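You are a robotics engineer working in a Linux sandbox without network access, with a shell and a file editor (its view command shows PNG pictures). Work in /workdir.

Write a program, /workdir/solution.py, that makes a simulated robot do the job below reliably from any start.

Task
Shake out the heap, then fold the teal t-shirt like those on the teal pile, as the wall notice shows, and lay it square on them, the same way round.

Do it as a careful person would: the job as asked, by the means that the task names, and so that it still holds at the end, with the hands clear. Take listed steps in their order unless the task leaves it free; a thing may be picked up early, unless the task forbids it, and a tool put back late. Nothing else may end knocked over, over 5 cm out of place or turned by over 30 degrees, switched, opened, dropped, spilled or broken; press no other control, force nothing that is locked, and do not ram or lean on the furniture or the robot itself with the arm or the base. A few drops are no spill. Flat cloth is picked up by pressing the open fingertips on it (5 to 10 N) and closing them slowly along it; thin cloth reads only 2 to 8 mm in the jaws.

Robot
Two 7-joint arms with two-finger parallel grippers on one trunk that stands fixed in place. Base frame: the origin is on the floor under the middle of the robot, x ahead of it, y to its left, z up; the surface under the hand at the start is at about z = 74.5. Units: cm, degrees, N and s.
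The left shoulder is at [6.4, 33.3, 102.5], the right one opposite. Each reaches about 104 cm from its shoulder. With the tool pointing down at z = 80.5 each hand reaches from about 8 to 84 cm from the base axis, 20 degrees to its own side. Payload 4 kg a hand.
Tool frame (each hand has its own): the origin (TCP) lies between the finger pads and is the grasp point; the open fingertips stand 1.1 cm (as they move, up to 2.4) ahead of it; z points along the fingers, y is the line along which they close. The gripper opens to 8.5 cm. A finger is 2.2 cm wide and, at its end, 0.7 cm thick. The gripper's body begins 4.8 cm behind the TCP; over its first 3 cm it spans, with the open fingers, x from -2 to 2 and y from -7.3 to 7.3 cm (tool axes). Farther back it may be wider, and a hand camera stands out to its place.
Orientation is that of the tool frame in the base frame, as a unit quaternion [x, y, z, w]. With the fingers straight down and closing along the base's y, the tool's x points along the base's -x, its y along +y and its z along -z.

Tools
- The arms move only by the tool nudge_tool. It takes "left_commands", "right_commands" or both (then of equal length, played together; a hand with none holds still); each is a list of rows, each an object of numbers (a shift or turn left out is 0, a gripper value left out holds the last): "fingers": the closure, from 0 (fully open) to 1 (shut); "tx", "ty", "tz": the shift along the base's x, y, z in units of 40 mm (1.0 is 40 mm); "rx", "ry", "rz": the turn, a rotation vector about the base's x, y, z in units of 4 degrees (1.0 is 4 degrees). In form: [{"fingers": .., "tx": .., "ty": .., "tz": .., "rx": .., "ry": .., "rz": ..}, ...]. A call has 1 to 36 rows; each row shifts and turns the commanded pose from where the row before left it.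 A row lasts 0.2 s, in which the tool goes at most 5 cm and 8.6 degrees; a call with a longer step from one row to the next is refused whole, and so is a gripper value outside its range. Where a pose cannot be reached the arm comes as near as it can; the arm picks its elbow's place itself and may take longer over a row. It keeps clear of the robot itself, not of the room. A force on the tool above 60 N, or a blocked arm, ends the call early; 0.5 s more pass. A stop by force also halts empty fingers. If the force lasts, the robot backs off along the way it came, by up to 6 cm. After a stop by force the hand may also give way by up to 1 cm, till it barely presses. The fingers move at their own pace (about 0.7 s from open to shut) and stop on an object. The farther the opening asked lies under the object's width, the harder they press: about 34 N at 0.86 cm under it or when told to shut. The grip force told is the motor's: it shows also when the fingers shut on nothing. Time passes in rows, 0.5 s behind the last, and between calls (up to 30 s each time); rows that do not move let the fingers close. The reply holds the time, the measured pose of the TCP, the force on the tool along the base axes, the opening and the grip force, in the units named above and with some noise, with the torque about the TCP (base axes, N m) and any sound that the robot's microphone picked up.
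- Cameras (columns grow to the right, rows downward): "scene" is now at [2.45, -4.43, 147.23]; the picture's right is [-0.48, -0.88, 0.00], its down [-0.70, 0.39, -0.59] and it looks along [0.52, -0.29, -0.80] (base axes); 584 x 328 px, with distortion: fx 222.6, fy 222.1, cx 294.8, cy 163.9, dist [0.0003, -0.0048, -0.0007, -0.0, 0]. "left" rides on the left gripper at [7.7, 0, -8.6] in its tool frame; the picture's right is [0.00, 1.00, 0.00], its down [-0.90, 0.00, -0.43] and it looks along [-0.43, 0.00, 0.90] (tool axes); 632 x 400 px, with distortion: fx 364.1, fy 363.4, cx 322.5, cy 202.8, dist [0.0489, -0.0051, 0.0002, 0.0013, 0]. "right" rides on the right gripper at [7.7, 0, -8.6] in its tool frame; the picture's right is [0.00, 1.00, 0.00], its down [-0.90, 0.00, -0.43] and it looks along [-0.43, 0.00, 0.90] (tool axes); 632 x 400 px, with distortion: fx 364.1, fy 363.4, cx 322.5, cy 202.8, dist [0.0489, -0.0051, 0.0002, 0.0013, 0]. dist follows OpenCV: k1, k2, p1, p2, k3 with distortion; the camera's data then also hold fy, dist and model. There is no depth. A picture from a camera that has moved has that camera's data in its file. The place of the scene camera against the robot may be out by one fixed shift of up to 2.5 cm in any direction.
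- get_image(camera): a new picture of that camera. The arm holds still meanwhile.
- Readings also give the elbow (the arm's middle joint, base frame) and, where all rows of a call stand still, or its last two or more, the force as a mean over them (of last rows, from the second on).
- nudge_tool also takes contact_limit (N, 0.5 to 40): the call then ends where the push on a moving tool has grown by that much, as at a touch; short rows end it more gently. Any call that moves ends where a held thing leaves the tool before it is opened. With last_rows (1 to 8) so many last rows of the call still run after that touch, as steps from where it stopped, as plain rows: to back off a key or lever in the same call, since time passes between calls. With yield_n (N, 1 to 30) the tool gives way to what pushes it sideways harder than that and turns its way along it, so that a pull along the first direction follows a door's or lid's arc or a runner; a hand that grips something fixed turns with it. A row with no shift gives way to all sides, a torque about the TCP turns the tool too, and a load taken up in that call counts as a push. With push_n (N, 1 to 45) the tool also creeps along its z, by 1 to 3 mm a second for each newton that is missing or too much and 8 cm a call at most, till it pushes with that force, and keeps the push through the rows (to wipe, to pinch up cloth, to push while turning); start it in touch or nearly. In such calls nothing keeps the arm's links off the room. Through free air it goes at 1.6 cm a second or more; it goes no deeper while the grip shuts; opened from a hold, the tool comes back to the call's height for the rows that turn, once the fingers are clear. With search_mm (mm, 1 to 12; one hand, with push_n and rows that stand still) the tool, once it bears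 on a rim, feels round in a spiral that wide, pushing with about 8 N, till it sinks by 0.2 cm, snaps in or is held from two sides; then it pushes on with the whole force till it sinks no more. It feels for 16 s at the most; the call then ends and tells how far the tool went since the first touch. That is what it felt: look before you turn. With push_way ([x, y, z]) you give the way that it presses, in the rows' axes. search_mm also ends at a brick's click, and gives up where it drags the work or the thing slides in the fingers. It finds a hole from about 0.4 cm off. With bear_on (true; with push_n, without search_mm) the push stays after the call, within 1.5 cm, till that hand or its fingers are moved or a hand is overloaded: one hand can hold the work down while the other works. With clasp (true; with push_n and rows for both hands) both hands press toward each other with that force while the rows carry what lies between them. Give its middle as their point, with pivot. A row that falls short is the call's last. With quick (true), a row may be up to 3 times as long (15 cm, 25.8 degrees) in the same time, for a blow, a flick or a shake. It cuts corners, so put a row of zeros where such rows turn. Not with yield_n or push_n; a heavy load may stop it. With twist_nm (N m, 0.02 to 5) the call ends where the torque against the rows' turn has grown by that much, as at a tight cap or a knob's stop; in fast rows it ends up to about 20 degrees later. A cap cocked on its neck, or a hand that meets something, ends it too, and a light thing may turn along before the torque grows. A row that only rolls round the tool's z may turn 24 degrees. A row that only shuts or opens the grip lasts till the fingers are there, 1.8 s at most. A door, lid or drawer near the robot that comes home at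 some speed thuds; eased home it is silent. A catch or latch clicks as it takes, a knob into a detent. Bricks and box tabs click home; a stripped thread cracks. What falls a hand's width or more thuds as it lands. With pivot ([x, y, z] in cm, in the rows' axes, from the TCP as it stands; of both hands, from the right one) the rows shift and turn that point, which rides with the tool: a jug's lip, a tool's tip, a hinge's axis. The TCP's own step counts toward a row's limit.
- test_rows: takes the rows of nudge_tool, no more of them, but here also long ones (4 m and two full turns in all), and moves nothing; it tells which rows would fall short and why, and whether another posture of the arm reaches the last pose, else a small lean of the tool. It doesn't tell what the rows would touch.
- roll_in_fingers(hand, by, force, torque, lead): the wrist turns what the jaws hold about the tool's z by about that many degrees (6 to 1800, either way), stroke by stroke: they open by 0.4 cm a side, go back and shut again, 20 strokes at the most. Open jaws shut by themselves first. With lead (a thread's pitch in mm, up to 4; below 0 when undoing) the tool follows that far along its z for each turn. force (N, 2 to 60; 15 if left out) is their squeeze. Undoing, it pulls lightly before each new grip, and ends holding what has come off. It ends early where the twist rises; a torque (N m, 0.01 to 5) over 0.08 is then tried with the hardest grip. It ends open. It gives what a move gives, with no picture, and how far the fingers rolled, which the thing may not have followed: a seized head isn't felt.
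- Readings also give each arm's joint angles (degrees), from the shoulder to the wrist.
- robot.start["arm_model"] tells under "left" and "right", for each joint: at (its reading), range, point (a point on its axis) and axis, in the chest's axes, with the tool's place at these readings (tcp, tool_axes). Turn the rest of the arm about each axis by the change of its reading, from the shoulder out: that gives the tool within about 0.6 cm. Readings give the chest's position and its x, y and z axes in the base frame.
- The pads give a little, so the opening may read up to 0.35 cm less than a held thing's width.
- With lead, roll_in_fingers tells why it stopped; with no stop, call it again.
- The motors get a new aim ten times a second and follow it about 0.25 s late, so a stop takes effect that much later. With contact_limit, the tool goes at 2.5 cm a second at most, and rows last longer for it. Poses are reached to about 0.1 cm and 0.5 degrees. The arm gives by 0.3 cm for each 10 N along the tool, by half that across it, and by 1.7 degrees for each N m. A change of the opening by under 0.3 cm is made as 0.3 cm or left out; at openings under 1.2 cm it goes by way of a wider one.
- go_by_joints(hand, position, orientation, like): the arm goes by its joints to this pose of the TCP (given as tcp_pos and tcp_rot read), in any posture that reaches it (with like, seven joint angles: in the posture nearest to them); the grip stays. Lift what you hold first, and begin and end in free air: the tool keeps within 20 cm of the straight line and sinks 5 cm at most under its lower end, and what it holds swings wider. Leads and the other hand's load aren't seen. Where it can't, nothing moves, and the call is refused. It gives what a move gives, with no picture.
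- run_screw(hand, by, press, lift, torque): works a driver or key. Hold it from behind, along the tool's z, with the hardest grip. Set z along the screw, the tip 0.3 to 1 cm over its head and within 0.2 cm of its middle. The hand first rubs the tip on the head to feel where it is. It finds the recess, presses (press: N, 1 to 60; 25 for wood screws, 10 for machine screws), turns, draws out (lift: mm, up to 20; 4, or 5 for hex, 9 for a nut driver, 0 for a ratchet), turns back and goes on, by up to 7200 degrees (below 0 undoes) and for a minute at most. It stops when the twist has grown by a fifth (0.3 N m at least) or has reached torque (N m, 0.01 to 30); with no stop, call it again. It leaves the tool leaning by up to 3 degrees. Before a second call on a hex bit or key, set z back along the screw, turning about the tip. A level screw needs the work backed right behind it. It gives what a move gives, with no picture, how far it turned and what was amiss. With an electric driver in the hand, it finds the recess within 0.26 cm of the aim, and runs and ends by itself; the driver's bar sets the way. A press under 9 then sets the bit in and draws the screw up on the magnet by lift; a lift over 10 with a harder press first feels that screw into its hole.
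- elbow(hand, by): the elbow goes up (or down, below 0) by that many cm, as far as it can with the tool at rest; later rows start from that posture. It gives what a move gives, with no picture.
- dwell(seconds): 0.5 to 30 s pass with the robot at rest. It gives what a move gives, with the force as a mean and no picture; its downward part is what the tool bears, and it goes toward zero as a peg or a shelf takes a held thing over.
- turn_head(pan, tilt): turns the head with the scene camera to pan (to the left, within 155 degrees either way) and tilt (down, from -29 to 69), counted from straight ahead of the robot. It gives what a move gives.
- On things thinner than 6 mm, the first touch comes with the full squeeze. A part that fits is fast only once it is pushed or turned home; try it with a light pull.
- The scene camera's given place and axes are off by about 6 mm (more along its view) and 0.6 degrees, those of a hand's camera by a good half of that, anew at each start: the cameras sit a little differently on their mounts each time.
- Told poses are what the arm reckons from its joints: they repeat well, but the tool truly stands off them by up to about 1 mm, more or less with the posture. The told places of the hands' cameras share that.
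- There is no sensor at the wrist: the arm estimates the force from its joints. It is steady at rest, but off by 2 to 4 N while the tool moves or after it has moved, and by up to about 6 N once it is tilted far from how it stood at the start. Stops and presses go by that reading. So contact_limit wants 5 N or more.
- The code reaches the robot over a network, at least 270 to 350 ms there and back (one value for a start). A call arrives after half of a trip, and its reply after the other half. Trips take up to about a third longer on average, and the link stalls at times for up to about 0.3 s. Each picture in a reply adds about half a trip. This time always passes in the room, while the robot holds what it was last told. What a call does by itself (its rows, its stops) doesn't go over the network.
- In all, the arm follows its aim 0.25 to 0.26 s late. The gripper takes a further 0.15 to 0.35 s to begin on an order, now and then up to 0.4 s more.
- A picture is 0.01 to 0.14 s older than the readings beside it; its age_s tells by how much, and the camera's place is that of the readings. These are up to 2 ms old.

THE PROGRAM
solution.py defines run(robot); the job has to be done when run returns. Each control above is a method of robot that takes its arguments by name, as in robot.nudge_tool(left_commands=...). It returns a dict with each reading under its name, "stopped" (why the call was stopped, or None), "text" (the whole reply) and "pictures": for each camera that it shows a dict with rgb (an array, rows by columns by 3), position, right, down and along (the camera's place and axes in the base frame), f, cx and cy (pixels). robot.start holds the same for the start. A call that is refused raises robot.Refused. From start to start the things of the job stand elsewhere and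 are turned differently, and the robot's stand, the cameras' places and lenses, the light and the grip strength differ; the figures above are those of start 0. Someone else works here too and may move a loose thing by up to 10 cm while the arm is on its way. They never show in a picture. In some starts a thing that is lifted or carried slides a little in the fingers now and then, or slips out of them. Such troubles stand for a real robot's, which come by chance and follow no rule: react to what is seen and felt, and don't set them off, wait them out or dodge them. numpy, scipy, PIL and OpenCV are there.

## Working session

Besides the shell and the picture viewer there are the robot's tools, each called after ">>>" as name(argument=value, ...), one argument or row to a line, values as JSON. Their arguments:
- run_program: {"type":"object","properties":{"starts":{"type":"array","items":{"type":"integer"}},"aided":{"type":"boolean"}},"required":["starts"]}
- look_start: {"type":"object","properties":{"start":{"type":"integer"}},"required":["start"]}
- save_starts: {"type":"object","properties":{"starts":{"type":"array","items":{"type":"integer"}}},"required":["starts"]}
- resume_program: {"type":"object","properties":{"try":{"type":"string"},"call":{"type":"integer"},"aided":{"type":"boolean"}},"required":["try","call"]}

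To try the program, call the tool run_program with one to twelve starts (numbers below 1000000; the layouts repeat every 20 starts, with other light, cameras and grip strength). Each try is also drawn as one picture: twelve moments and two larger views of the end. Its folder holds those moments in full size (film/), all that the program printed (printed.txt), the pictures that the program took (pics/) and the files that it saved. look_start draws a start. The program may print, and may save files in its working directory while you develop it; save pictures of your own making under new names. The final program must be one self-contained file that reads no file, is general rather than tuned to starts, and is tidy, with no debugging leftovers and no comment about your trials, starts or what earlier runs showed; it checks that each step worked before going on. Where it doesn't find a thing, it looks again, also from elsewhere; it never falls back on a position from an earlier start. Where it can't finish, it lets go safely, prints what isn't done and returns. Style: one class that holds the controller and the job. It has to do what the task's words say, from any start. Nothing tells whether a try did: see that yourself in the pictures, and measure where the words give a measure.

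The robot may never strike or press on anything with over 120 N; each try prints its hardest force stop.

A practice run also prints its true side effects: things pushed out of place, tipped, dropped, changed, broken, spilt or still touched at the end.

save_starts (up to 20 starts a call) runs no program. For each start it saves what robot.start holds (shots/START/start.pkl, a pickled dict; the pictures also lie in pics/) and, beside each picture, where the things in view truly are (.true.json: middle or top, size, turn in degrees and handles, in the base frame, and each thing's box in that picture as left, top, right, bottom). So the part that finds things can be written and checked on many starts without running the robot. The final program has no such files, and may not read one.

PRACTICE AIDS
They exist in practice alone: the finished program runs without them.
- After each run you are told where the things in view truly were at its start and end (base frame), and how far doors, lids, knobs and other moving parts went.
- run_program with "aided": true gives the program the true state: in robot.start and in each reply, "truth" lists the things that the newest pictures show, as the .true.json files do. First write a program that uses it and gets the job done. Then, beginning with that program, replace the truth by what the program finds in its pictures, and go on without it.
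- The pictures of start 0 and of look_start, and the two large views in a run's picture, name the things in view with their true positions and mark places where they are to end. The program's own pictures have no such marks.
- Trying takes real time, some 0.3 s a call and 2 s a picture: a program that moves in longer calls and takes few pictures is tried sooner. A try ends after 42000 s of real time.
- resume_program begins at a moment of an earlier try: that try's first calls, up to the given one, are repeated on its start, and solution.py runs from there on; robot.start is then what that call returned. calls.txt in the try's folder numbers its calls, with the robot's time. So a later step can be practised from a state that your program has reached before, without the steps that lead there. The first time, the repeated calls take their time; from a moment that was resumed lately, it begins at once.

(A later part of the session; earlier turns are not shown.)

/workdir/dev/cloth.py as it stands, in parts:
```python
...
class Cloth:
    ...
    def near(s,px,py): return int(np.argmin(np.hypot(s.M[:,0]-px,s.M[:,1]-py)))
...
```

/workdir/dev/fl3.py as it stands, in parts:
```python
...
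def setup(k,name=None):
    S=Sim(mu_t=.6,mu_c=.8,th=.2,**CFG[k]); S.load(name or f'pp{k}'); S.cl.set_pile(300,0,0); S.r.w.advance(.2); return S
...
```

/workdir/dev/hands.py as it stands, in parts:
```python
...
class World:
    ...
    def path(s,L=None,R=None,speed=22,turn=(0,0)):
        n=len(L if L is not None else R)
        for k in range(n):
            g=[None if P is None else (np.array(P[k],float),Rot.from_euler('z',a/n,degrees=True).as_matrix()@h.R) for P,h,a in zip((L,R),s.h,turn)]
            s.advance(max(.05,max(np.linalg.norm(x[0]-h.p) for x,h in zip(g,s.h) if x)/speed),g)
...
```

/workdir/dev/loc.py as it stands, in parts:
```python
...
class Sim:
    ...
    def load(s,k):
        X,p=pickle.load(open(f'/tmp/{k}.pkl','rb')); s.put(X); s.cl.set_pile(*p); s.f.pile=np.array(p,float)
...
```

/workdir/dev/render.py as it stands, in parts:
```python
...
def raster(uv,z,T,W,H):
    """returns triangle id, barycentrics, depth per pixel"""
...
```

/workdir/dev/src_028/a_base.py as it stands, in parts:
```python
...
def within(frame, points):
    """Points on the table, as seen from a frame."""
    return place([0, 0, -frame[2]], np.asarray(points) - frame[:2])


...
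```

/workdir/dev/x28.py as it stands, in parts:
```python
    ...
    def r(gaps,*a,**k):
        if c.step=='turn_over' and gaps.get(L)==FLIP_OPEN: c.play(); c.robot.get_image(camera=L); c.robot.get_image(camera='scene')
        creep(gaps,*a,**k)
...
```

View /workdir/dev/o1.png

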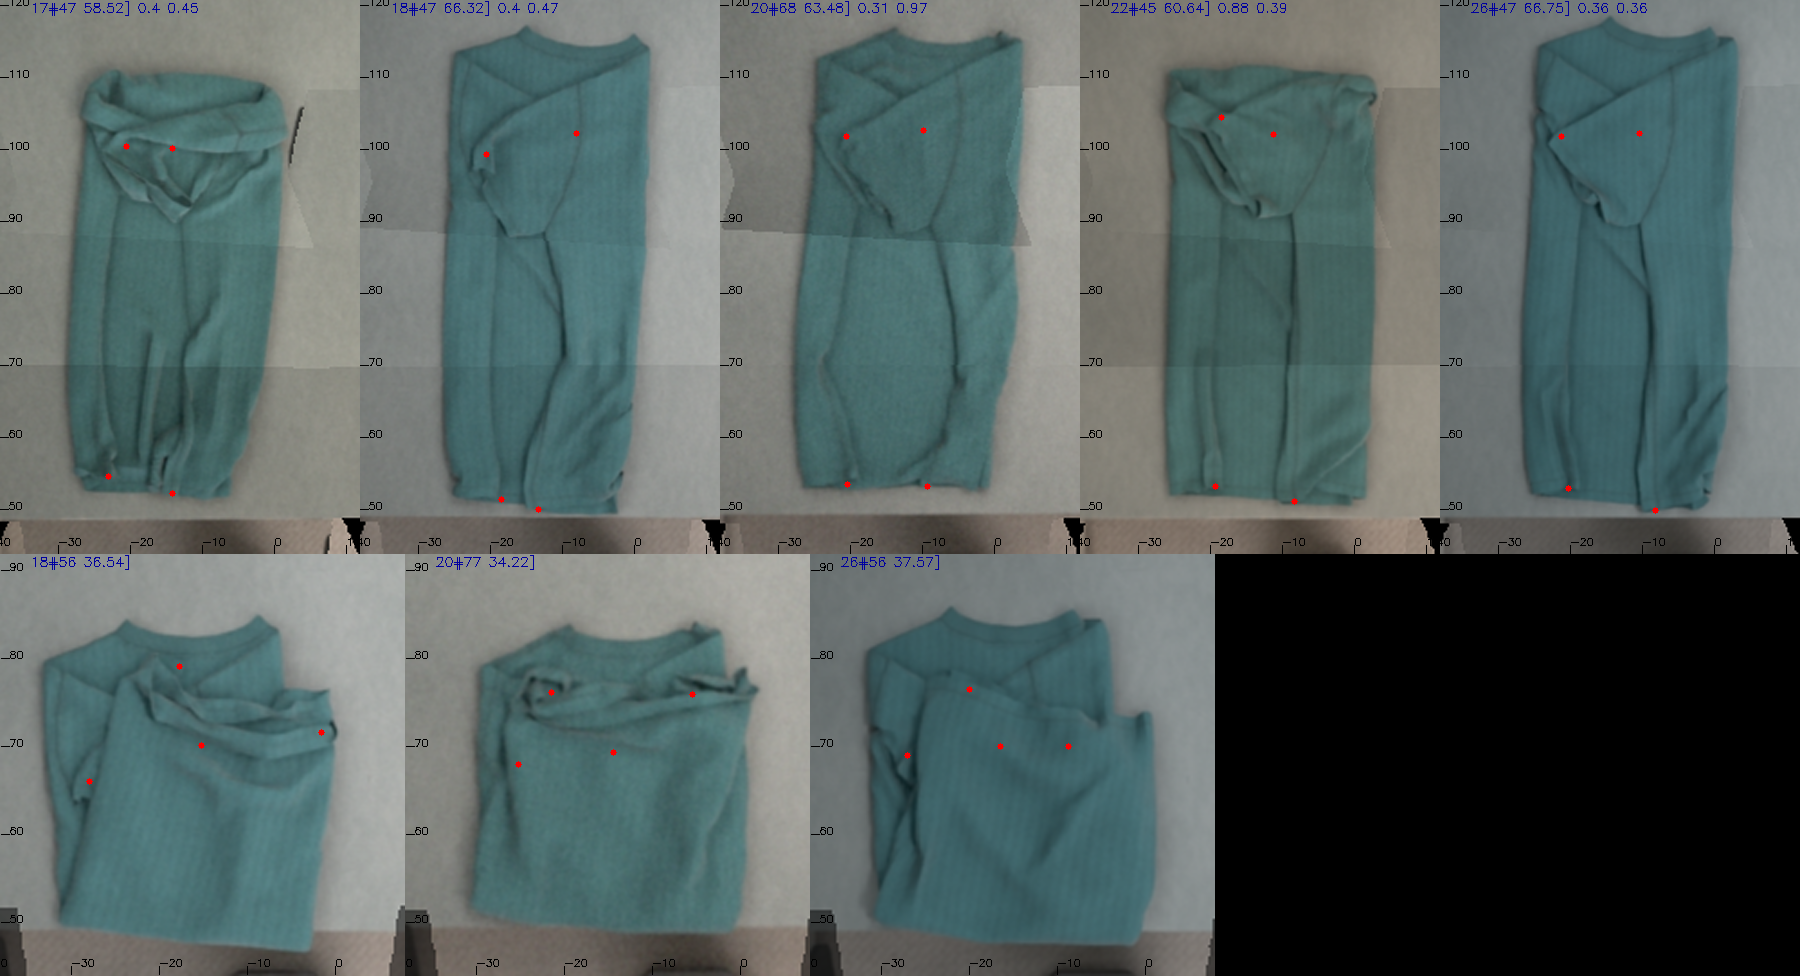

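View /workdir/dev/o.png

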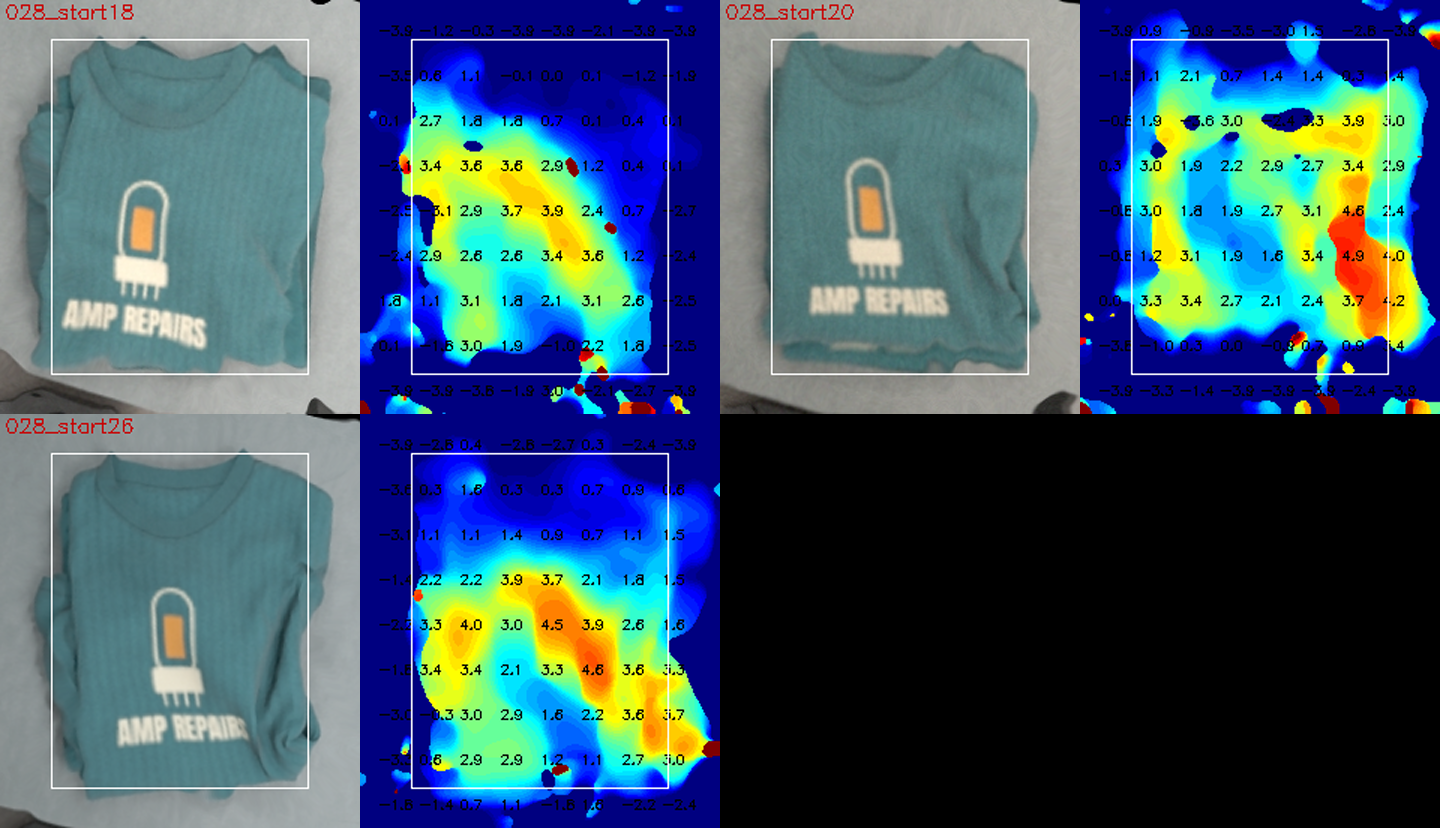

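```bash
cd /workdir/dev; cat > m5.py <<'E'
from fl3 import *
import glob
S={k:setup(k) for k in (1,)}[1]; x=S.x; T=S.cl.T; M=S.cl.M
def metrics(X,pile,base=3.9):
    P=x.within(np.array(pile[:3],float),X[:,:2].astype(float)); (cx,cy),(w,h),an=cv2.minAreaRect(P.astype(np.float32))
    while an>45: an-=90; w,h=h,w
    tid,B,D=RD.raster(np.c_[(P[:,0]+30)*2,(30-P[:,1])*2],250-X[:,2],T,120,120); H=(250-D-base)[tid>=0]
    Q=x.within([cx,cy,an],P); n=lambda a,b:Q[S.cl.near(a,b)]
    return dict(w=w,h=h,cx=cx,cy=cy,an=an,fill=len(H)/4/w/h,neck=n(0,64)[0],shear=n(0,64)[0]-n(0,0)[0],med=np.median(H),p95=np.percentile(H,95),mx=H.max())
rows=[]
for f in sorted(glob.glob('/tmp/rs/*.pkl')):
    p,X,pile,ims=pickle.load(open(f,'rb'))
    rows.append((os.path.basename(f)[:-4],p,metrics(X,pile)))
pickle.dump(rows,open('/tmp/rows.pkl','wb'))
K=list(rows[0][1]); A=np.array([[r[1][k] for k in K]+[int(r[0][0])] for r in rows]); K.append('cfg'); Z=(A-A.mean(0))/(A.max(0)-A.min(0))
print(len(rows),'      '+' '.join(f'{k:>6s}' for k in K))
for m in rows[0][2]:
    y=np.array([r[2][m] for r in rows]); c=np.linalg.lstsq(np.c_[Z,0*y+1],y,rcond=None)[0]; res=y-np.c_[Z,0*y+1]@c
    print(f'{m:6s}{c[-1]:6.2f} '+' '.join(f'{v:6.2f}' for v in c[:-1]),f' sd {y.std():.2f} res {res.std():.2f}')
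E
OMP_NUM_THREADS=1 python3 m5.py; cat loc.py; cat cloth.py | head -150
```

```text
300         skew    top  early     rr   roll    ang     Ry    end     Lx    Ry2     Lz    gap   bite     Lb    cfg
w      29.91  -2.10   2.49  -0.27  -0.43   0.26  -0.33   0.54   0.79  -0.13   0.31   1.00   0.24  -0.62   0.00   1.42  sd 1.97 res 1.48
h      36.08   0.79   0.13   0.09   0.39  -0.31  -0.05   0.75  -0.26   0.35   0.36  -0.01  -0.12  -0.02   0.11   0.87  sd 0.98 res 0.74
cx      3.42  -0.12  -1.16   0.12  -0.92  -0.31   0.39  -0.38   0.29   0.88   0.59  -0.60  -0.10   0.29  -0.47   0.76  sd 1.13 res 0.90
cy     -1.87   0.60  -0.29   0.00  -0.23   0.04   0.14   0.10   0.05  -0.72   1.85  -0.07  -0.20   0.24   0.06  -0.05  sd 0.82 res 0.49
an      4.67   1.33   1.07   0.34   2.34  -4.34  -0.63   0.41  -0.04   5.94   0.87  -0.00   0.53  -0.43   0.27   1.59  sd 3.80 res 2.87
fill    0.86   0.03  -0.01  -0.00   0.01   0.00  -0.00   0.02  -0.01  -0.00   0.00  -0.01   0.01  -0.00   0.00  -0.01  sd 0.03 res 0.02
neck   -0.94   1.22   2.10  -0.37   0.21  -0.81  -0.56   1.63  -0.60   0.42  -0.63   0.74   0.21  -0.75  -0.06   0.94  sd 1.70 res 1.29
shear  -3.52   2.74   1.18  -0.25   0.99  -0.95  -0.54   1.37  -0.93   0.51  -0.72   0.54  -0.10  -0.65  -0.03   0.94  sd 1.96 res 1.39
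med     1.65   0.03  -0.13  -0.00   0.01   0.04   0.04  -0.07  -0.05  -0.11  -0.03  -0.01  -0.03   0.01   0.01   0.03  sd 0.14 res 0.12
p95     2.87   0.35  -0.24   0.07   0.03  -0.03   0.07  -0.08  -0.11  -0.15  -0.04  -0.09  -0.07   0.09   0.08   0.54  sd 0.43 res 0.29
mx      3.55   0.36  -0.27   0.01   0.01  -0.01   0.03  -0.05  -0.11  -0.19  -0.16  -0.04  -0.08   0.16   0.19   0.57  sd 0.60 res 0.48
"""local robot = mock arms + my cloth model.  S=Sim(srcdir, overrides); S.c = ShirtFolder"""
import sys,os,glob,types,time,pickle
sys.path.insert(0,'/workdir/dev')
import cloth as CL, hands as HS, render as RD, mock as MK
import numpy as np, cv2
from scipy.spatial.transform import Rotation as Rot
np.set_printoptions(precision=1,suppress=True,linewidth=170)
PAT=dict(hem=(25,0),pit=(25.3,40),cuff=(30,38.8),tip=(37,50.5),sh=(22.5,61),neck=(7.5,65.7))
class Robot(MK.Mock):
    def __init__(s,x,n=0,**kw):
        super().__init__(n); s.x=x; s.w=HS.World(H=PAT,**{**dict(Lb=1.55,mu_c=.8,mu_t=.45),**kw}); s.c=s.w.c; s.c.set_pile(65.7,76.2,-4); s.H=dict(zip(('left','right'),s.w.h)); s.film=None; s.verbose=True
        s.sync()
    def tab(s,p,R): return s.x.AXES@(p-s.x.ORIGIN),s.x.AXES@R
    def sync(s):
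        for h in s.arm: s.H[h].p,s.H[h].R=s.tab(*s.arm[h].fk(s.q[h])[:2])
    def rep(s):
        for h in s.arm: s.gap[h]=0 if s.H[h].read<.01 else min(s.H[h].read,.9) if s.H[h].state=='held' else s.H[h].read
        r=super().rep()
        for h in s.arm:
            c,Rm,_,_=s.arm[h].fk(s.q[h]); z=c[2]-74.5+(2.4-s.x.fingertip_retreat(s.gap[h]))*Rm[2,2]-1.1*abs(Rm[2,0])-(s.gap[h]/2+.7)*abs(Rm[2,1]); r[h+'_ft_force']=np.array([0,0,9. if z<1 else 0])
        return r
    def nudge_tool(s,left_commands=None,right_commands=None,quick=False,**kw):
        C={h:r for h,r in (('left',left_commands),('right',right_commands)) if r}; n=len(next(iter(C.values()))); cur={h:s.arm[h].fk(s.q[h])[:2] for h in C}
        for i in range(n):
            for h in C:
                r=C[h][i]; p,R=cur[h]
                cur[h]=p+4*np.array([r[k] for k in('tx','ty','tz')]),Rot.from_rotvec(np.radians(4*np.array([r[k] for k in('rx','ry','rz')]))).as_matrix()@R
                if 'fingers' in r: s.H[h].aim=8.5*(1-r['fingers'])
            s.w.advance(.22,[s.tab(*cur[h]) if h in C else None for h in ('left','right')])
            if s.film is not None and any(len(h.ids) for h in s.w.h): s.film.append(s.c.X.copy())
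        s.w.advance(.6); r=super().nudge_tool(left_commands,right_commands,quick)
        if s.verbose and (r['text'] or s.clear[0]<11): print('  ',r['text'].strip(),'clear',s.clear)
        return r
    def elbow(s,hand,by): return s.rep()
    def get_image(s,camera):
        x=s.x; p=dict(s.start['pictures'][camera]); c,Rm,_,_=s.arm[camera].fk(s.q[camera])
        p.update(position=c+Rm@[7.7,0,-8.6],right=Rm@[0,1,0],down=Rm@[-.903,0,-.43],along=Rm@[-.43,0,.903])
        im=np.full(p['rgb'].shape,(150,160,158),np.uint8); Hh,W=im.shape[:2]
        poly=x.place(s.c.pile,np.array([(-1,-1),(1,-1),(1,1),(-1,1)])*[14.3,18.3]); P=x.outline(np.r_[poly,poly[:1]])[0]
        cv2.fillPoly(im,[(np.stack(x.project(p,np.c_[P,0*P[:,0]+3.3]),1).clip(-3e3,3e3)*8).astype(np.int32)],(40,110,115),shift=3)
        X=s.c.X.astype(float); al=x.AXES@p['along']; z=(X-x.AXES@(p['position']-x.ORIGIN))@al
        tid,B,D=RD.raster(np.stack(x.project(p,X),1),z,s.c.T,W,Hh); m=tid>=0; im=im.reshape(-1,3); im[m]=RD.cloth_pixels(s.c,X,tid[m],B[m],al).clip(0,255)
        p['rgb']=im.reshape(Hh,W,3); return {'pictures':{camera:p}}
class Sim:
    def __init__(s,src='src',over={},n=0,extra='',**kw):
        s.x=x=types.ModuleType('x'); exec(''.join(open(f).read() for f in sorted(glob.glob(f'/workdir/dev/{src}/[a-y]*_*.py')))+extra,x.__dict__); x.__dict__.update(over)
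        s.r=Robot(x,n,**kw); s.cl=s.r.c; s.f=x.ShirtFolder(s.r); s.f.pile=np.array(s.cl.pile,float); s.ims=[]
    def flat(s,u,v,turn,up=False):
        m=s.x.place([u,v,turn],[0,32]); s.cl.flat(*m,turn+90,up); s.r.w.advance(.4)
    def snap(s,tag='',box=(-50,40,40,122),sc=3.6,el=90,X=None):
        im=np.ascontiguousarray(RD.view(s.cl,X,box=box,s=sc,el=el)); cv2.putText(im,f'{tag} {(s.cl.X if X is None else X)[:,2].max():.1f}',(3,12),0,.4,(0,0,255),1)
        for u in range(-40,41,10): cv2.line(im,(int((u-box[0])*sc),im.shape[0]-8),(int((u-box[0])*sc),im.shape[0]),(0,0,0))
        s.ims.append(im); return im
    def do(s,*steps,snap=True):
        for st in steps:
            t=time.time(); getattr(s.f,st)(); s.f.play(); print(st,f'{time.time()-t:.0f}s',flush=True)
            if snap: s.snap(st)
    def at(s,*P): return np.array([s.r.w.at(*p) for p in P])
    def save(s,k): pickle.dump((s.cl.X.copy(),s.cl.pile),open(f'/tmp/{k}.pkl','wb'))
    def load(s,k):
        X,p=pickle.load(open(f'/tmp/{k}.pkl','rb')); s.put(X); s.cl.set_pile(*p); s.f.pile=np.array(p,float)
    def put(s,X):
        for h in s.r.w.h: h.drop()
        s.cl.x[:,:s.cl.n]=X.T; s.cl.v[:]=0; s.cl.stamp+=5; s.cl.still=0; s.r.w.advance(.1)
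    def side(s,tag='',X=None):
        """view from the left (v to the right), for hanging shapes"""
        X=np.array(s.cl.X if X is None else X,float); Y=np.c_[X[:,1]-80,X[:,2]+45,-X[:,0]+60]; p=s.cl.pile; s.cl.pile=(300,0,0); im=s.snap(tag,X=Y); s.cl.pile=p; return im
def branch(S,jobs,par=1):
    """run each job (callable) in a forked copy; gather the images"""
    out=[]; tag=os.getpid()
    for a in range(0,len(jobs),par):
        ps=[]
        for i in range(a,min(a+par,len(jobs))):
            sys.stdout.flush(); p=os.fork()
            if not p:
                S.ims=[]
                try: jobs[i]()
                except Exception as e: print('ERR',i,repr(e)); S.ims+=[np.zeros((20,20,3),np.uint8)]*2
                pickle.dump(S.ims,open(f'/tmp/br{tag}_{i}.pkl','wb')); sys.stdout.flush(); os._exit(0)
            ps.append(p)
        for p in ps: os.waitpid(p,0)
    for i in range(len(jobs)): out+=pickle.load(open(f'/tmp/br{tag}_{i}.pkl','rb'))
    return out
"""My own rough two-layer t-shirt simulator (table frame, z from the table top)."""
import numpy as np, scipy.sparse as sp, cv2
from scipy.spatial import Delaunay, cKDTree
from jit import *
F=np.float32; I=np.int32
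HALF=dict(hem=(22.5,0),pit=(22.5,44),cuff=(29.5,38.5),tip=(35.5,48.5),sh=(22,61.5),neck=(8.5,65.5))
def seg(a,b,h):
    n=max(1,round(np.hypot(*np.subtract(b,a))/h)); return list(np.linspace(a,b,n+1)[:-1])
def mesh(h,H=HALF):
    P=[];T=[];side=[];ids={}
    for f in (0,1):
        drop=(1.8,8.0)[f]; a=np.linspace(0,np.pi/2,200); arc=np.c_[H['neck'][0]*np.cos(a),H['neck'][1]-drop*np.sin(a)]
        s=np.r_[0,np.cumsum(np.hypot(*np.diff(arc,axis=0).T))]; t=np.linspace(0,s[-1],round(s[-1]/h)+1); arc=np.c_[np.interp(t,s,arc[:,0]),np.interp(t,s,arc[:,1])]; arc[-1,0]=0
        O=[];S=[]
        for a,b,sewn in (((0,0),H['hem'],0),(H['hem'],H['pit'],1),(H['pit'],H['cuff'],1),(H['cuff'],H['tip'],0),(H['tip'],H['sh'],1),(H['sh'],H['neck'],1)):
            q=seg(a,b,h); O+=q; S+=[sewn or (k==0 and a!=(0,0)) for k in range(len(q))]
        O+=list(arc); S+=[1]+[0]*(len(arc)-1); O=np.array(O); O=np.r_[O,O[-2:0:-1]*[-1,1]]; S=S+S[-2:0:-1]
        gx,gy=np.meshgrid(np.arange(-40,40)*h,np.arange(0,90)*h*.866); gx=gx+(np.arange(90)%2)[:,None]*h/2
        G=np.c_[gx.ravel(),gy.ravel()]+f*np.array([.5*h,.29*h])+np.random.default_rng(f).normal(0,.04*h,(gx.size,2)); c=O.astype(F)
        G=np.array([g for g in G if abs(g[0])<40 and g[1]<70 and cv2.pointPolygonTest(c,(float(g[0]),float(g[1])),True)>.55*h])
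        Q=np.r_[O,G]
        for it in range(4):
            t=Delaunay(Q).simplices; t=t[[cv2.pointPolygonTest(c,tuple(map(float,m)),True)>.05 for m in Q[t].mean(1)]]
            if it<3:
                acc=np.zeros_like(Q); np.add.at(acc,t.ravel(),np.repeat(Q[t].mean(1),3,0)); n=np.bincount(t.ravel(),minlength=len(Q)); Q[len(O):]=(acc/np.maximum(n,1)[:,None])[len(O):]
        m=[]
        for k,q in enumerate(Q):
            key=tuple(q.round(3)) if k<len(O) and S[k] else (f,k)+(0,)
            if key not in ids: ids[key]=len(P); P.append([*q,0 if len(key)==2 else 2*f-1])
            m.append(ids[key])
        t=np.array(m)[t]; T.append(t if f else t[:,::-1]); side+=[f]*len(t)
    return np.array(P),np.vstack(T),np.array(side)
def batches(C,dummy,rng):
    todo=list(rng.permutation(len(C))); out=[]
    while todo:
        used=set(); b=[]; k=0
        while len(b)<16 and k<min(len(todo),200):
            if used.isdisjoint(C[todo[k]]): used.update(C[todo[k]]); b.append(todo.pop(k))
            else: k+=1
        out+=b+[-1]*(16-len(b))
    return np.array(out)
class Cloth:
    def __init__(s,h=1.9,Lb=1.3,mu_t=.5,mu_c=.4,th=.2,dt=6e-4,drag=1.0,H=HALF):
        rng=np.random.default_rng(0); s.h=h; s.dt=dt; s.th=th; s.H=H
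        s.M,s.T,s.side=mesh(h,H); M,T=s.M,s.T; s.n=n=len(M); s.N=N=(n+4+15)//16*16
        s.x,s.xp,s.v,s.f,s.nrm=(np.zeros((3,N),F) for _ in range(5)); s.w=np.zeros(N,F); s.w[:n]=1
        s.x[:,n:]=np.array([[0],[80],[400]])+np.arange(N-n)*3
        em={}
        for k,t in enumerate(T):
            for a in range(3): em.setdefault(tuple(sorted((t[a],t[(a+1)%3]))),[]).append((t[(a+2)%3],s.side[k]))
        s.opp=np.array([[o[0][0],o[-1][0] if len(o)>1 else -1] for o in em.values()]); s.heal=None
        s.E=E=np.array(list(em)); Hg=np.array([[*e,o[0][0],o[1][0]] for e,o in em.items() if len(o)==2 and o[0][1]==o[1][1]])
        A=sp.coo_matrix((np.ones(2*len(E)),(E.ravel(),E[:,::-1].ravel())),(n,n)).tocsr(); s.avg=(sp.diags(1/np.asarray(A.sum(1)).ravel())@A).astype(F)
        P=M[:,:2]; L=np.linalg.norm(P[E[:,0]]-P[E[:,1]],axis=1); s.L=L
        cr=lambda a,b:a[:,0]*b[:,1]-a[:,1]*b[:,0]
        area=np.abs(cr(P[T[:,1]]-P[T[:,0]],P[T[:,2]]-P[T[:,0]])).sum()/2/n
        e=P[Hg[:,1]]-P[Hg[:,0]]; le=np.linalg.norm(e,axis=1); W=np.zeros((len(Hg),4)); hs=0
        for k in (2,3):
            d=P[Hg[:,k]]-P[Hg[:,0]]; hk=np.abs(cr(e,d))/le; t=(d*e).sum(1)/le**2; W[:,k]=1/hk; W[:,0]-=(1-t)/hk; W[:,1]-=t/hk; hs=hs+hk
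        Kb=981*Lb**3/area*le/(hs/2)
        o=batches(E,n,rng); ei=np.where(o[:,None]<0,[n,n+1],E[o]).T.astype(I).copy(); eL=np.where(o<0,3,L[o]).astype(F); s.ne=len(o)
        o=batches(Hg,n,rng); hi=np.where(o[:,None]<0,n+np.arange(4),Hg[o]).T.astype(I).copy(); hW=np.where(o[:,None]<0,0,W[o]).T.astype(F).copy(); hK=Kb[o].astype(F); s.nh=len(o)
        x,xp,v,f,w=s.x,s.xp,s.v,s.f,s.w; s.p=p=np.zeros(16,F); s.pi=pi=np.zeros(4,I); s.set_pile(66,76,0)
        def integrate():
            X=ld(x); U=ld(v); Nn=ld(s.nrm); Fo=ld(f); Wv=ld(w); vn=dot(U,Nn); k=vn*(vabs(vn)*(.03*drag)+1.0*drag); st(xp,X)
            a=[Fo[j]-Nn[j]*k-U[j]*(.5*drag) for j in range(3)]; a[2]=a[2]-981
            st(x,[X[j]+(U[j]+a[j]*Wv*dt)*dt for j in range(3)])
        def stretch():
            a,b=ld(ei); A,B=gat(x,a),gat(x,b); wa,wb=gat(w,a),gat(w,b); d=sub(B,A); l=sqrt(dot(d,d)+1e-8); C=l-ld(eL)
            C=sel(C<0,C*.02,C*.7)/(l*(wa+wb+1e-6)); sca(x,a,add(A,scl(d,C*wa))); sca(x,b,sub(B,scl(d,C*wb)))
        def bend():
            ii=ld(hi); Wk=ld(hW); C=None; X0=gat(x,ii[0])
            for k in (1,2,3): t=scl(sub(gat(x,ii[k]),X0),Wk[k]); C=t if C is None else add(C,t)
            C=scl(C,ld(hK)*(vmin(dot(C,C),4)*.2+1))
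            for k in range(4): sca(f,ii[k],sub(gat(f,ii[k]),scl(C,Wk[k])))
        def world():
            X=ld(x); Xp=ld(xp); Wv=ld(w)
            def push(X,dist,nv,mu):
                pen=vmax(th/2-dist,0)*Wv; X=add(X,scl(nv,pen)); d=sub(X,Xp); t=sub(d,scl(nv,dot(d,nv)))
                return sub(X,scl(t,vmin(pen*mu*rsqrt(dot(t,t)+1e-16),1)))
            c,sn=par(p,4),par(p,5); a=X[0]-par(p,2); b=X[1]-par(p,3); lx=a*c+b*sn; ly=b*c-a*sn
            dx=lx-clamp(lx,-13.1,13.1); dy=ly-clamp(ly,-17.4,17.4); q=[dx*c-dy*sn,dx*sn+dy*c,vmax(X[2]-2.7,0)+1e-5]; l=sqrt(dot(q,q))
            X=push(X,l-1.2,scl(q,1/l),mu_c*1.2)
            q=[X[0]*0,vmin(X[1]-49.4,0),X[2]-clamp(X[2],-2.5,-1)+1e-6]; l=sqrt(dot(q,q)); X=push(X,l-1,scl(q,1/l),mu_t)
            X=[vmax(X[0],-68),vmin(X[1],121.5),vmax(X[2],-74.4)]; st(x,X); st(v,scl(sub(X,Xp),1/dt))
        s.kint,s.kstr,s.kbend,s.kworld=(Kernel(k) for k in (integrate,stretch,bend,world))
        s.lists=[]; CAP=600000; AC=80000; s.iota=np.arange(AC,dtype=I); s.perm=np.zeros(AC,I); HB=19
        s.Tt=T.T.astype(I).copy(); s.Et=E.T.astype(I).copy(); s.cand=cand=np.zeros((2,CAP+32),I); act=np.zeros((2,AC+32),I); s.act=act
        s.stamp=0; s.known=np.zeros(0,np.int64); s.ncross=0; s.fixes=0
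        for kind in 'te':
            nb=len(T) if kind=='t' else len(E); na=n if kind=='t' else nb
            B=np.zeros((7,nb+32),F); B[:3,nb:]=1e5; Bi=np.zeros(nb+32,I); A=np.zeros((7,na),F); Ai=np.zeros(na,I); lo=np.zeros(na,I); hi_=np.zeros(na,I)
            ci=np.zeros((4,AC),I); cw=np.zeros((4,AC),F); cm=np.zeros((4,AC),F); cn=np.zeros((3,AC),F); cr0=np.zeros((3,AC),F); cth=np.zeros(AC,F); ck=np.zeros(AC,I); cs=np.zeros(AC,I)
            hk=np.zeros(1<<HB,I); hv=np.zeros((6,1<<HB),F)
            def broad():
                a=old(A); b=ld(B); d=sub(a[:3],b[:3]); u=sub(a[3:6],b[3:6]); u2=dot(u,u)+1e-6; r=a[6]+b[6]+u2*rsqrt(u2)*par(p,0)
                emit(dot(d,d)<r*r,cand,[old(Ai),ld(Bi)])
            def geom(a,b):
                if kind=='t':
                    ii=[a]+gat(s.Tt,b); X=[gat(x,i) for i in ii]; e1=sub(X[2],X[1]); e2=sub(X[3],X[1]); q=sub(X[0],X[1])
                    a11,a12,a22,b1,b2=dot(e1,e1)+1e-6,dot(e1,e2),dot(e2,e2)+1e-6,dot(q,e1),dot(q,e2); det=1/(a11*a22-a12*a12+1e-7)
                    s_=(b1*a22-b2*a12)*det; t_=(b2*a11-b1*a12)*det; inner=(s_>0)&(t_>0)&(s_+t_<1)
                    s1=clamp(b1/a11,0,1); t2=clamp(b2/a22,0,1); t3=clamp((b2-b1+a11-a12)/(a11+a22-2*a12),0,1); s3=1-t3
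                    d1=s1*(s1*a11-2*b1); d2=t2*(t2*a22-2*b2); d3=s3*(s3*a11+2*t3*a12-2*b1)+t3*(t3*a22-2*b2)
                    m=d1<d2; sb=m&s1; tb=andn(m,t2); m=d3<vmin(d1,d2); s_=sel(inner,s_,sel(m,s3,sb)); t_=sel(inner,t_,sel(m,t3,tb))
                    Wk=[const(1),s_+t_-1,-s_,-t_]; r=sub(q,add(scl(e1,s_),scl(e2,t_))); bad=ieq(a,ii[1])|ieq(a,ii[2])|ieq(a,ii[3])
                else:
                    ii=gat(s.Et,a)+gat(s.Et,b); X=[gat(x,i) for i in ii]; e1=sub(X[1],X[0]); e2=sub(X[3],X[2]); q=sub(X[0],X[2])
                    a11,a12,a22,b1,b2=dot(e1,e1)+1e-6,dot(e1,e2),dot(e2,e2)+1e-6,dot(q,e1),dot(q,e2)
                    s_=clamp((a12*b2-b1*a22)/(a11*a22-a12*a12+1e-5),0,1); t_=clamp((a12*s_+b2)/a22,0,1); s_=clamp((a12*t_-b1)/a11,0,1)
                    inner=(s_>0)&(s_<1)&(t_>0)&(t_<1); Wk=[1-s_,s_,t_-1,-t_]; r=sub(add(q,scl(e1,s_)),scl(e2,t_))
                    bad=ieq(ii[0],ii[2])|ieq(ii[0],ii[3])|ieq(ii[1],ii[2])|ieq(ii[1],ii[3])
                return ii,Wk,r,inner,bad,s_,t_
            def mix(arr,ii,Wk):
                X0=gat(arr,ii[0]); r=None
                for k in (1,2,3): t=scl(sub(gat(arr,ii[k]),X0),Wk[k]); r=t if r is None else add(r,t)
                return r
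            def narrow():
                a,b=ld(cand); ii,Wk,r,inner,bad,s_,t_=geom(a,b); l=sqrt(dot(r,r)+1e-12); u=mix(v,ii,Wk)
                ok=l+vmin(dot(u,r)/l,0)*par(p,0)*1.3<th+.06+sqrt(dot(u,u))*par(p,0)*.5
                if kind=='e': ok=ok&(inner|(l<th*.6))
                else: ok=ok&(inner|(l<th*1.6))
                emit(andn(bad,ok),act,[a,b])
            def setup():
                a,b=gat(act,ld(s.perm)); ii,Wk,r,inner,bad,s_,t_=geom(a,b); l=sqrt(dot(r,r)+1e-12); nv=scl(r,1/l)
                key=iadd(imul(a,iconst(16384)),b) if kind=='t' else iadd(imul(iadd(a,b),iconst(16411)),imul(a,b))
                sl=shr(imul(key,iconst(2654435761)),iconst(32-HB)); seen=ieq(gat(hk,sl),iadd(key,par(pi,0))); o=gat(hv,sl)
                sg=1 if kind=='t' else sel(a<b,const(1),const(-1))
                if kind=='e': sg=sel(iadd(a,iconst(1<<29))<iadd(b,iconst(1<<29)),const(1),const(-1)); o=scl(o,sg)
                flip=seen&inner&(dot(nv,o[:3])<-.5); sgn=sel(flip,const(-1),const(1)); nv=scl(nv,sgn)
                st(ci,ii); st(cw,Wk); m=[Wk[k]*gat(w,ii[k]) for k in range(4)]; den=1/(m[0]*Wk[0]+m[1]*Wk[1]+m[2]*Wk[2]+m[3]*Wk[3]+.05)
                st(cm,scl(m,den)); st(cn,nv); st(cr0,[r[j]-(seen&o[3+j]) for j in range(3)]); st(cth,vmin(l*sgn+.05,th)); st(ck,key); st(cs,sl); st(sgs,sg if kind=='e' else const(1))
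            sgs=np.zeros(AC,F)
            def solve():
                ii=ld(ci); Wk=ld(cw); X=[gat(x,i) for i in ii]; r=None
                for k in (1,2,3): t=scl(sub(X[k],X[0]),Wk[k]); r=t if r is None else add(r,t)
                nv=ld(cn); lam=vmax(ld(cth)-dot(r,nv),0); d=sub(r,ld(cr0)); t=sub(d,scl(nv,dot(d,nv)))
                dl=sub(scl(nv,lam),scl(t,vmin(lam*mu_c*rsqrt(dot(t,t)+1e-16),1))); st(cr0,add(r,dl)); m=ld(cm); on=lam>0
                for k in range(4): sca(x,ii[k],add(X[k],scl(dl,m[k])),on)
            def save():
                r=mix(x,ld(ci),ld(cw)); sl=ld(cs); sca(hk,sl,iadd(ld(ck),par(pi,1))); sca(hv,sl,scl(ld(cn)+sub(r,ld(cr0)),ld(sgs)))
            s.lists.append(dict(kind=kind,A=A,Ai=Ai,B=B,Bi=Bi,lo=lo,hi=hi_,nb=nb,n=0,broad=Kernel(broad,lo,hi_,CAP),narrow=Kernel(narrow,cap=AC-32),setup=Kernel(setup),solve=Kernel(solve),save=Kernel(save)))
        xA,xB=s.lists[1],s.lists[0]; s.xlo=np.zeros(len(E),I); s.xhi=np.zeros(len(E),I)
        def xbroad():
            a=old(xA['A']); b=ld(xB['B']); d=sub(a[:3],b[:3]); u=sub(a[3:6],b[3:6]); r=(a[6]+b[6])*.92+sqrt(dot(u,u))*par(p,0); emit(dot(d,d)<r*r,cand,[old(xA['Ai']),ld(xB['Bi'])])
        def cross(a,b): return [a[1]*b[2]-a[2]*b[1],a[2]*b[0]-a[0]*b[2],a[0]*b[1]-a[1]*b[0]]
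        def xnarrow():
            a,b=ld(cand); ii=gat(s.Et,a)+gat(s.Tt,b); X=[gat(x,i) for i in ii]; d=sub(X[1],X[0]); e1=sub(X[3],X[2]); e2=sub(X[4],X[2]); pp=cross(d,e2); det=1/(dot(e1,pp)+1e-9)
            o=sub(X[0],X[2]); q=cross(o,e1); u_=dot(o,pp)*det; v_=dot(d,q)*det; w_=dot(e2,q)*det; bad=None
            for i in ii[:2]:
```

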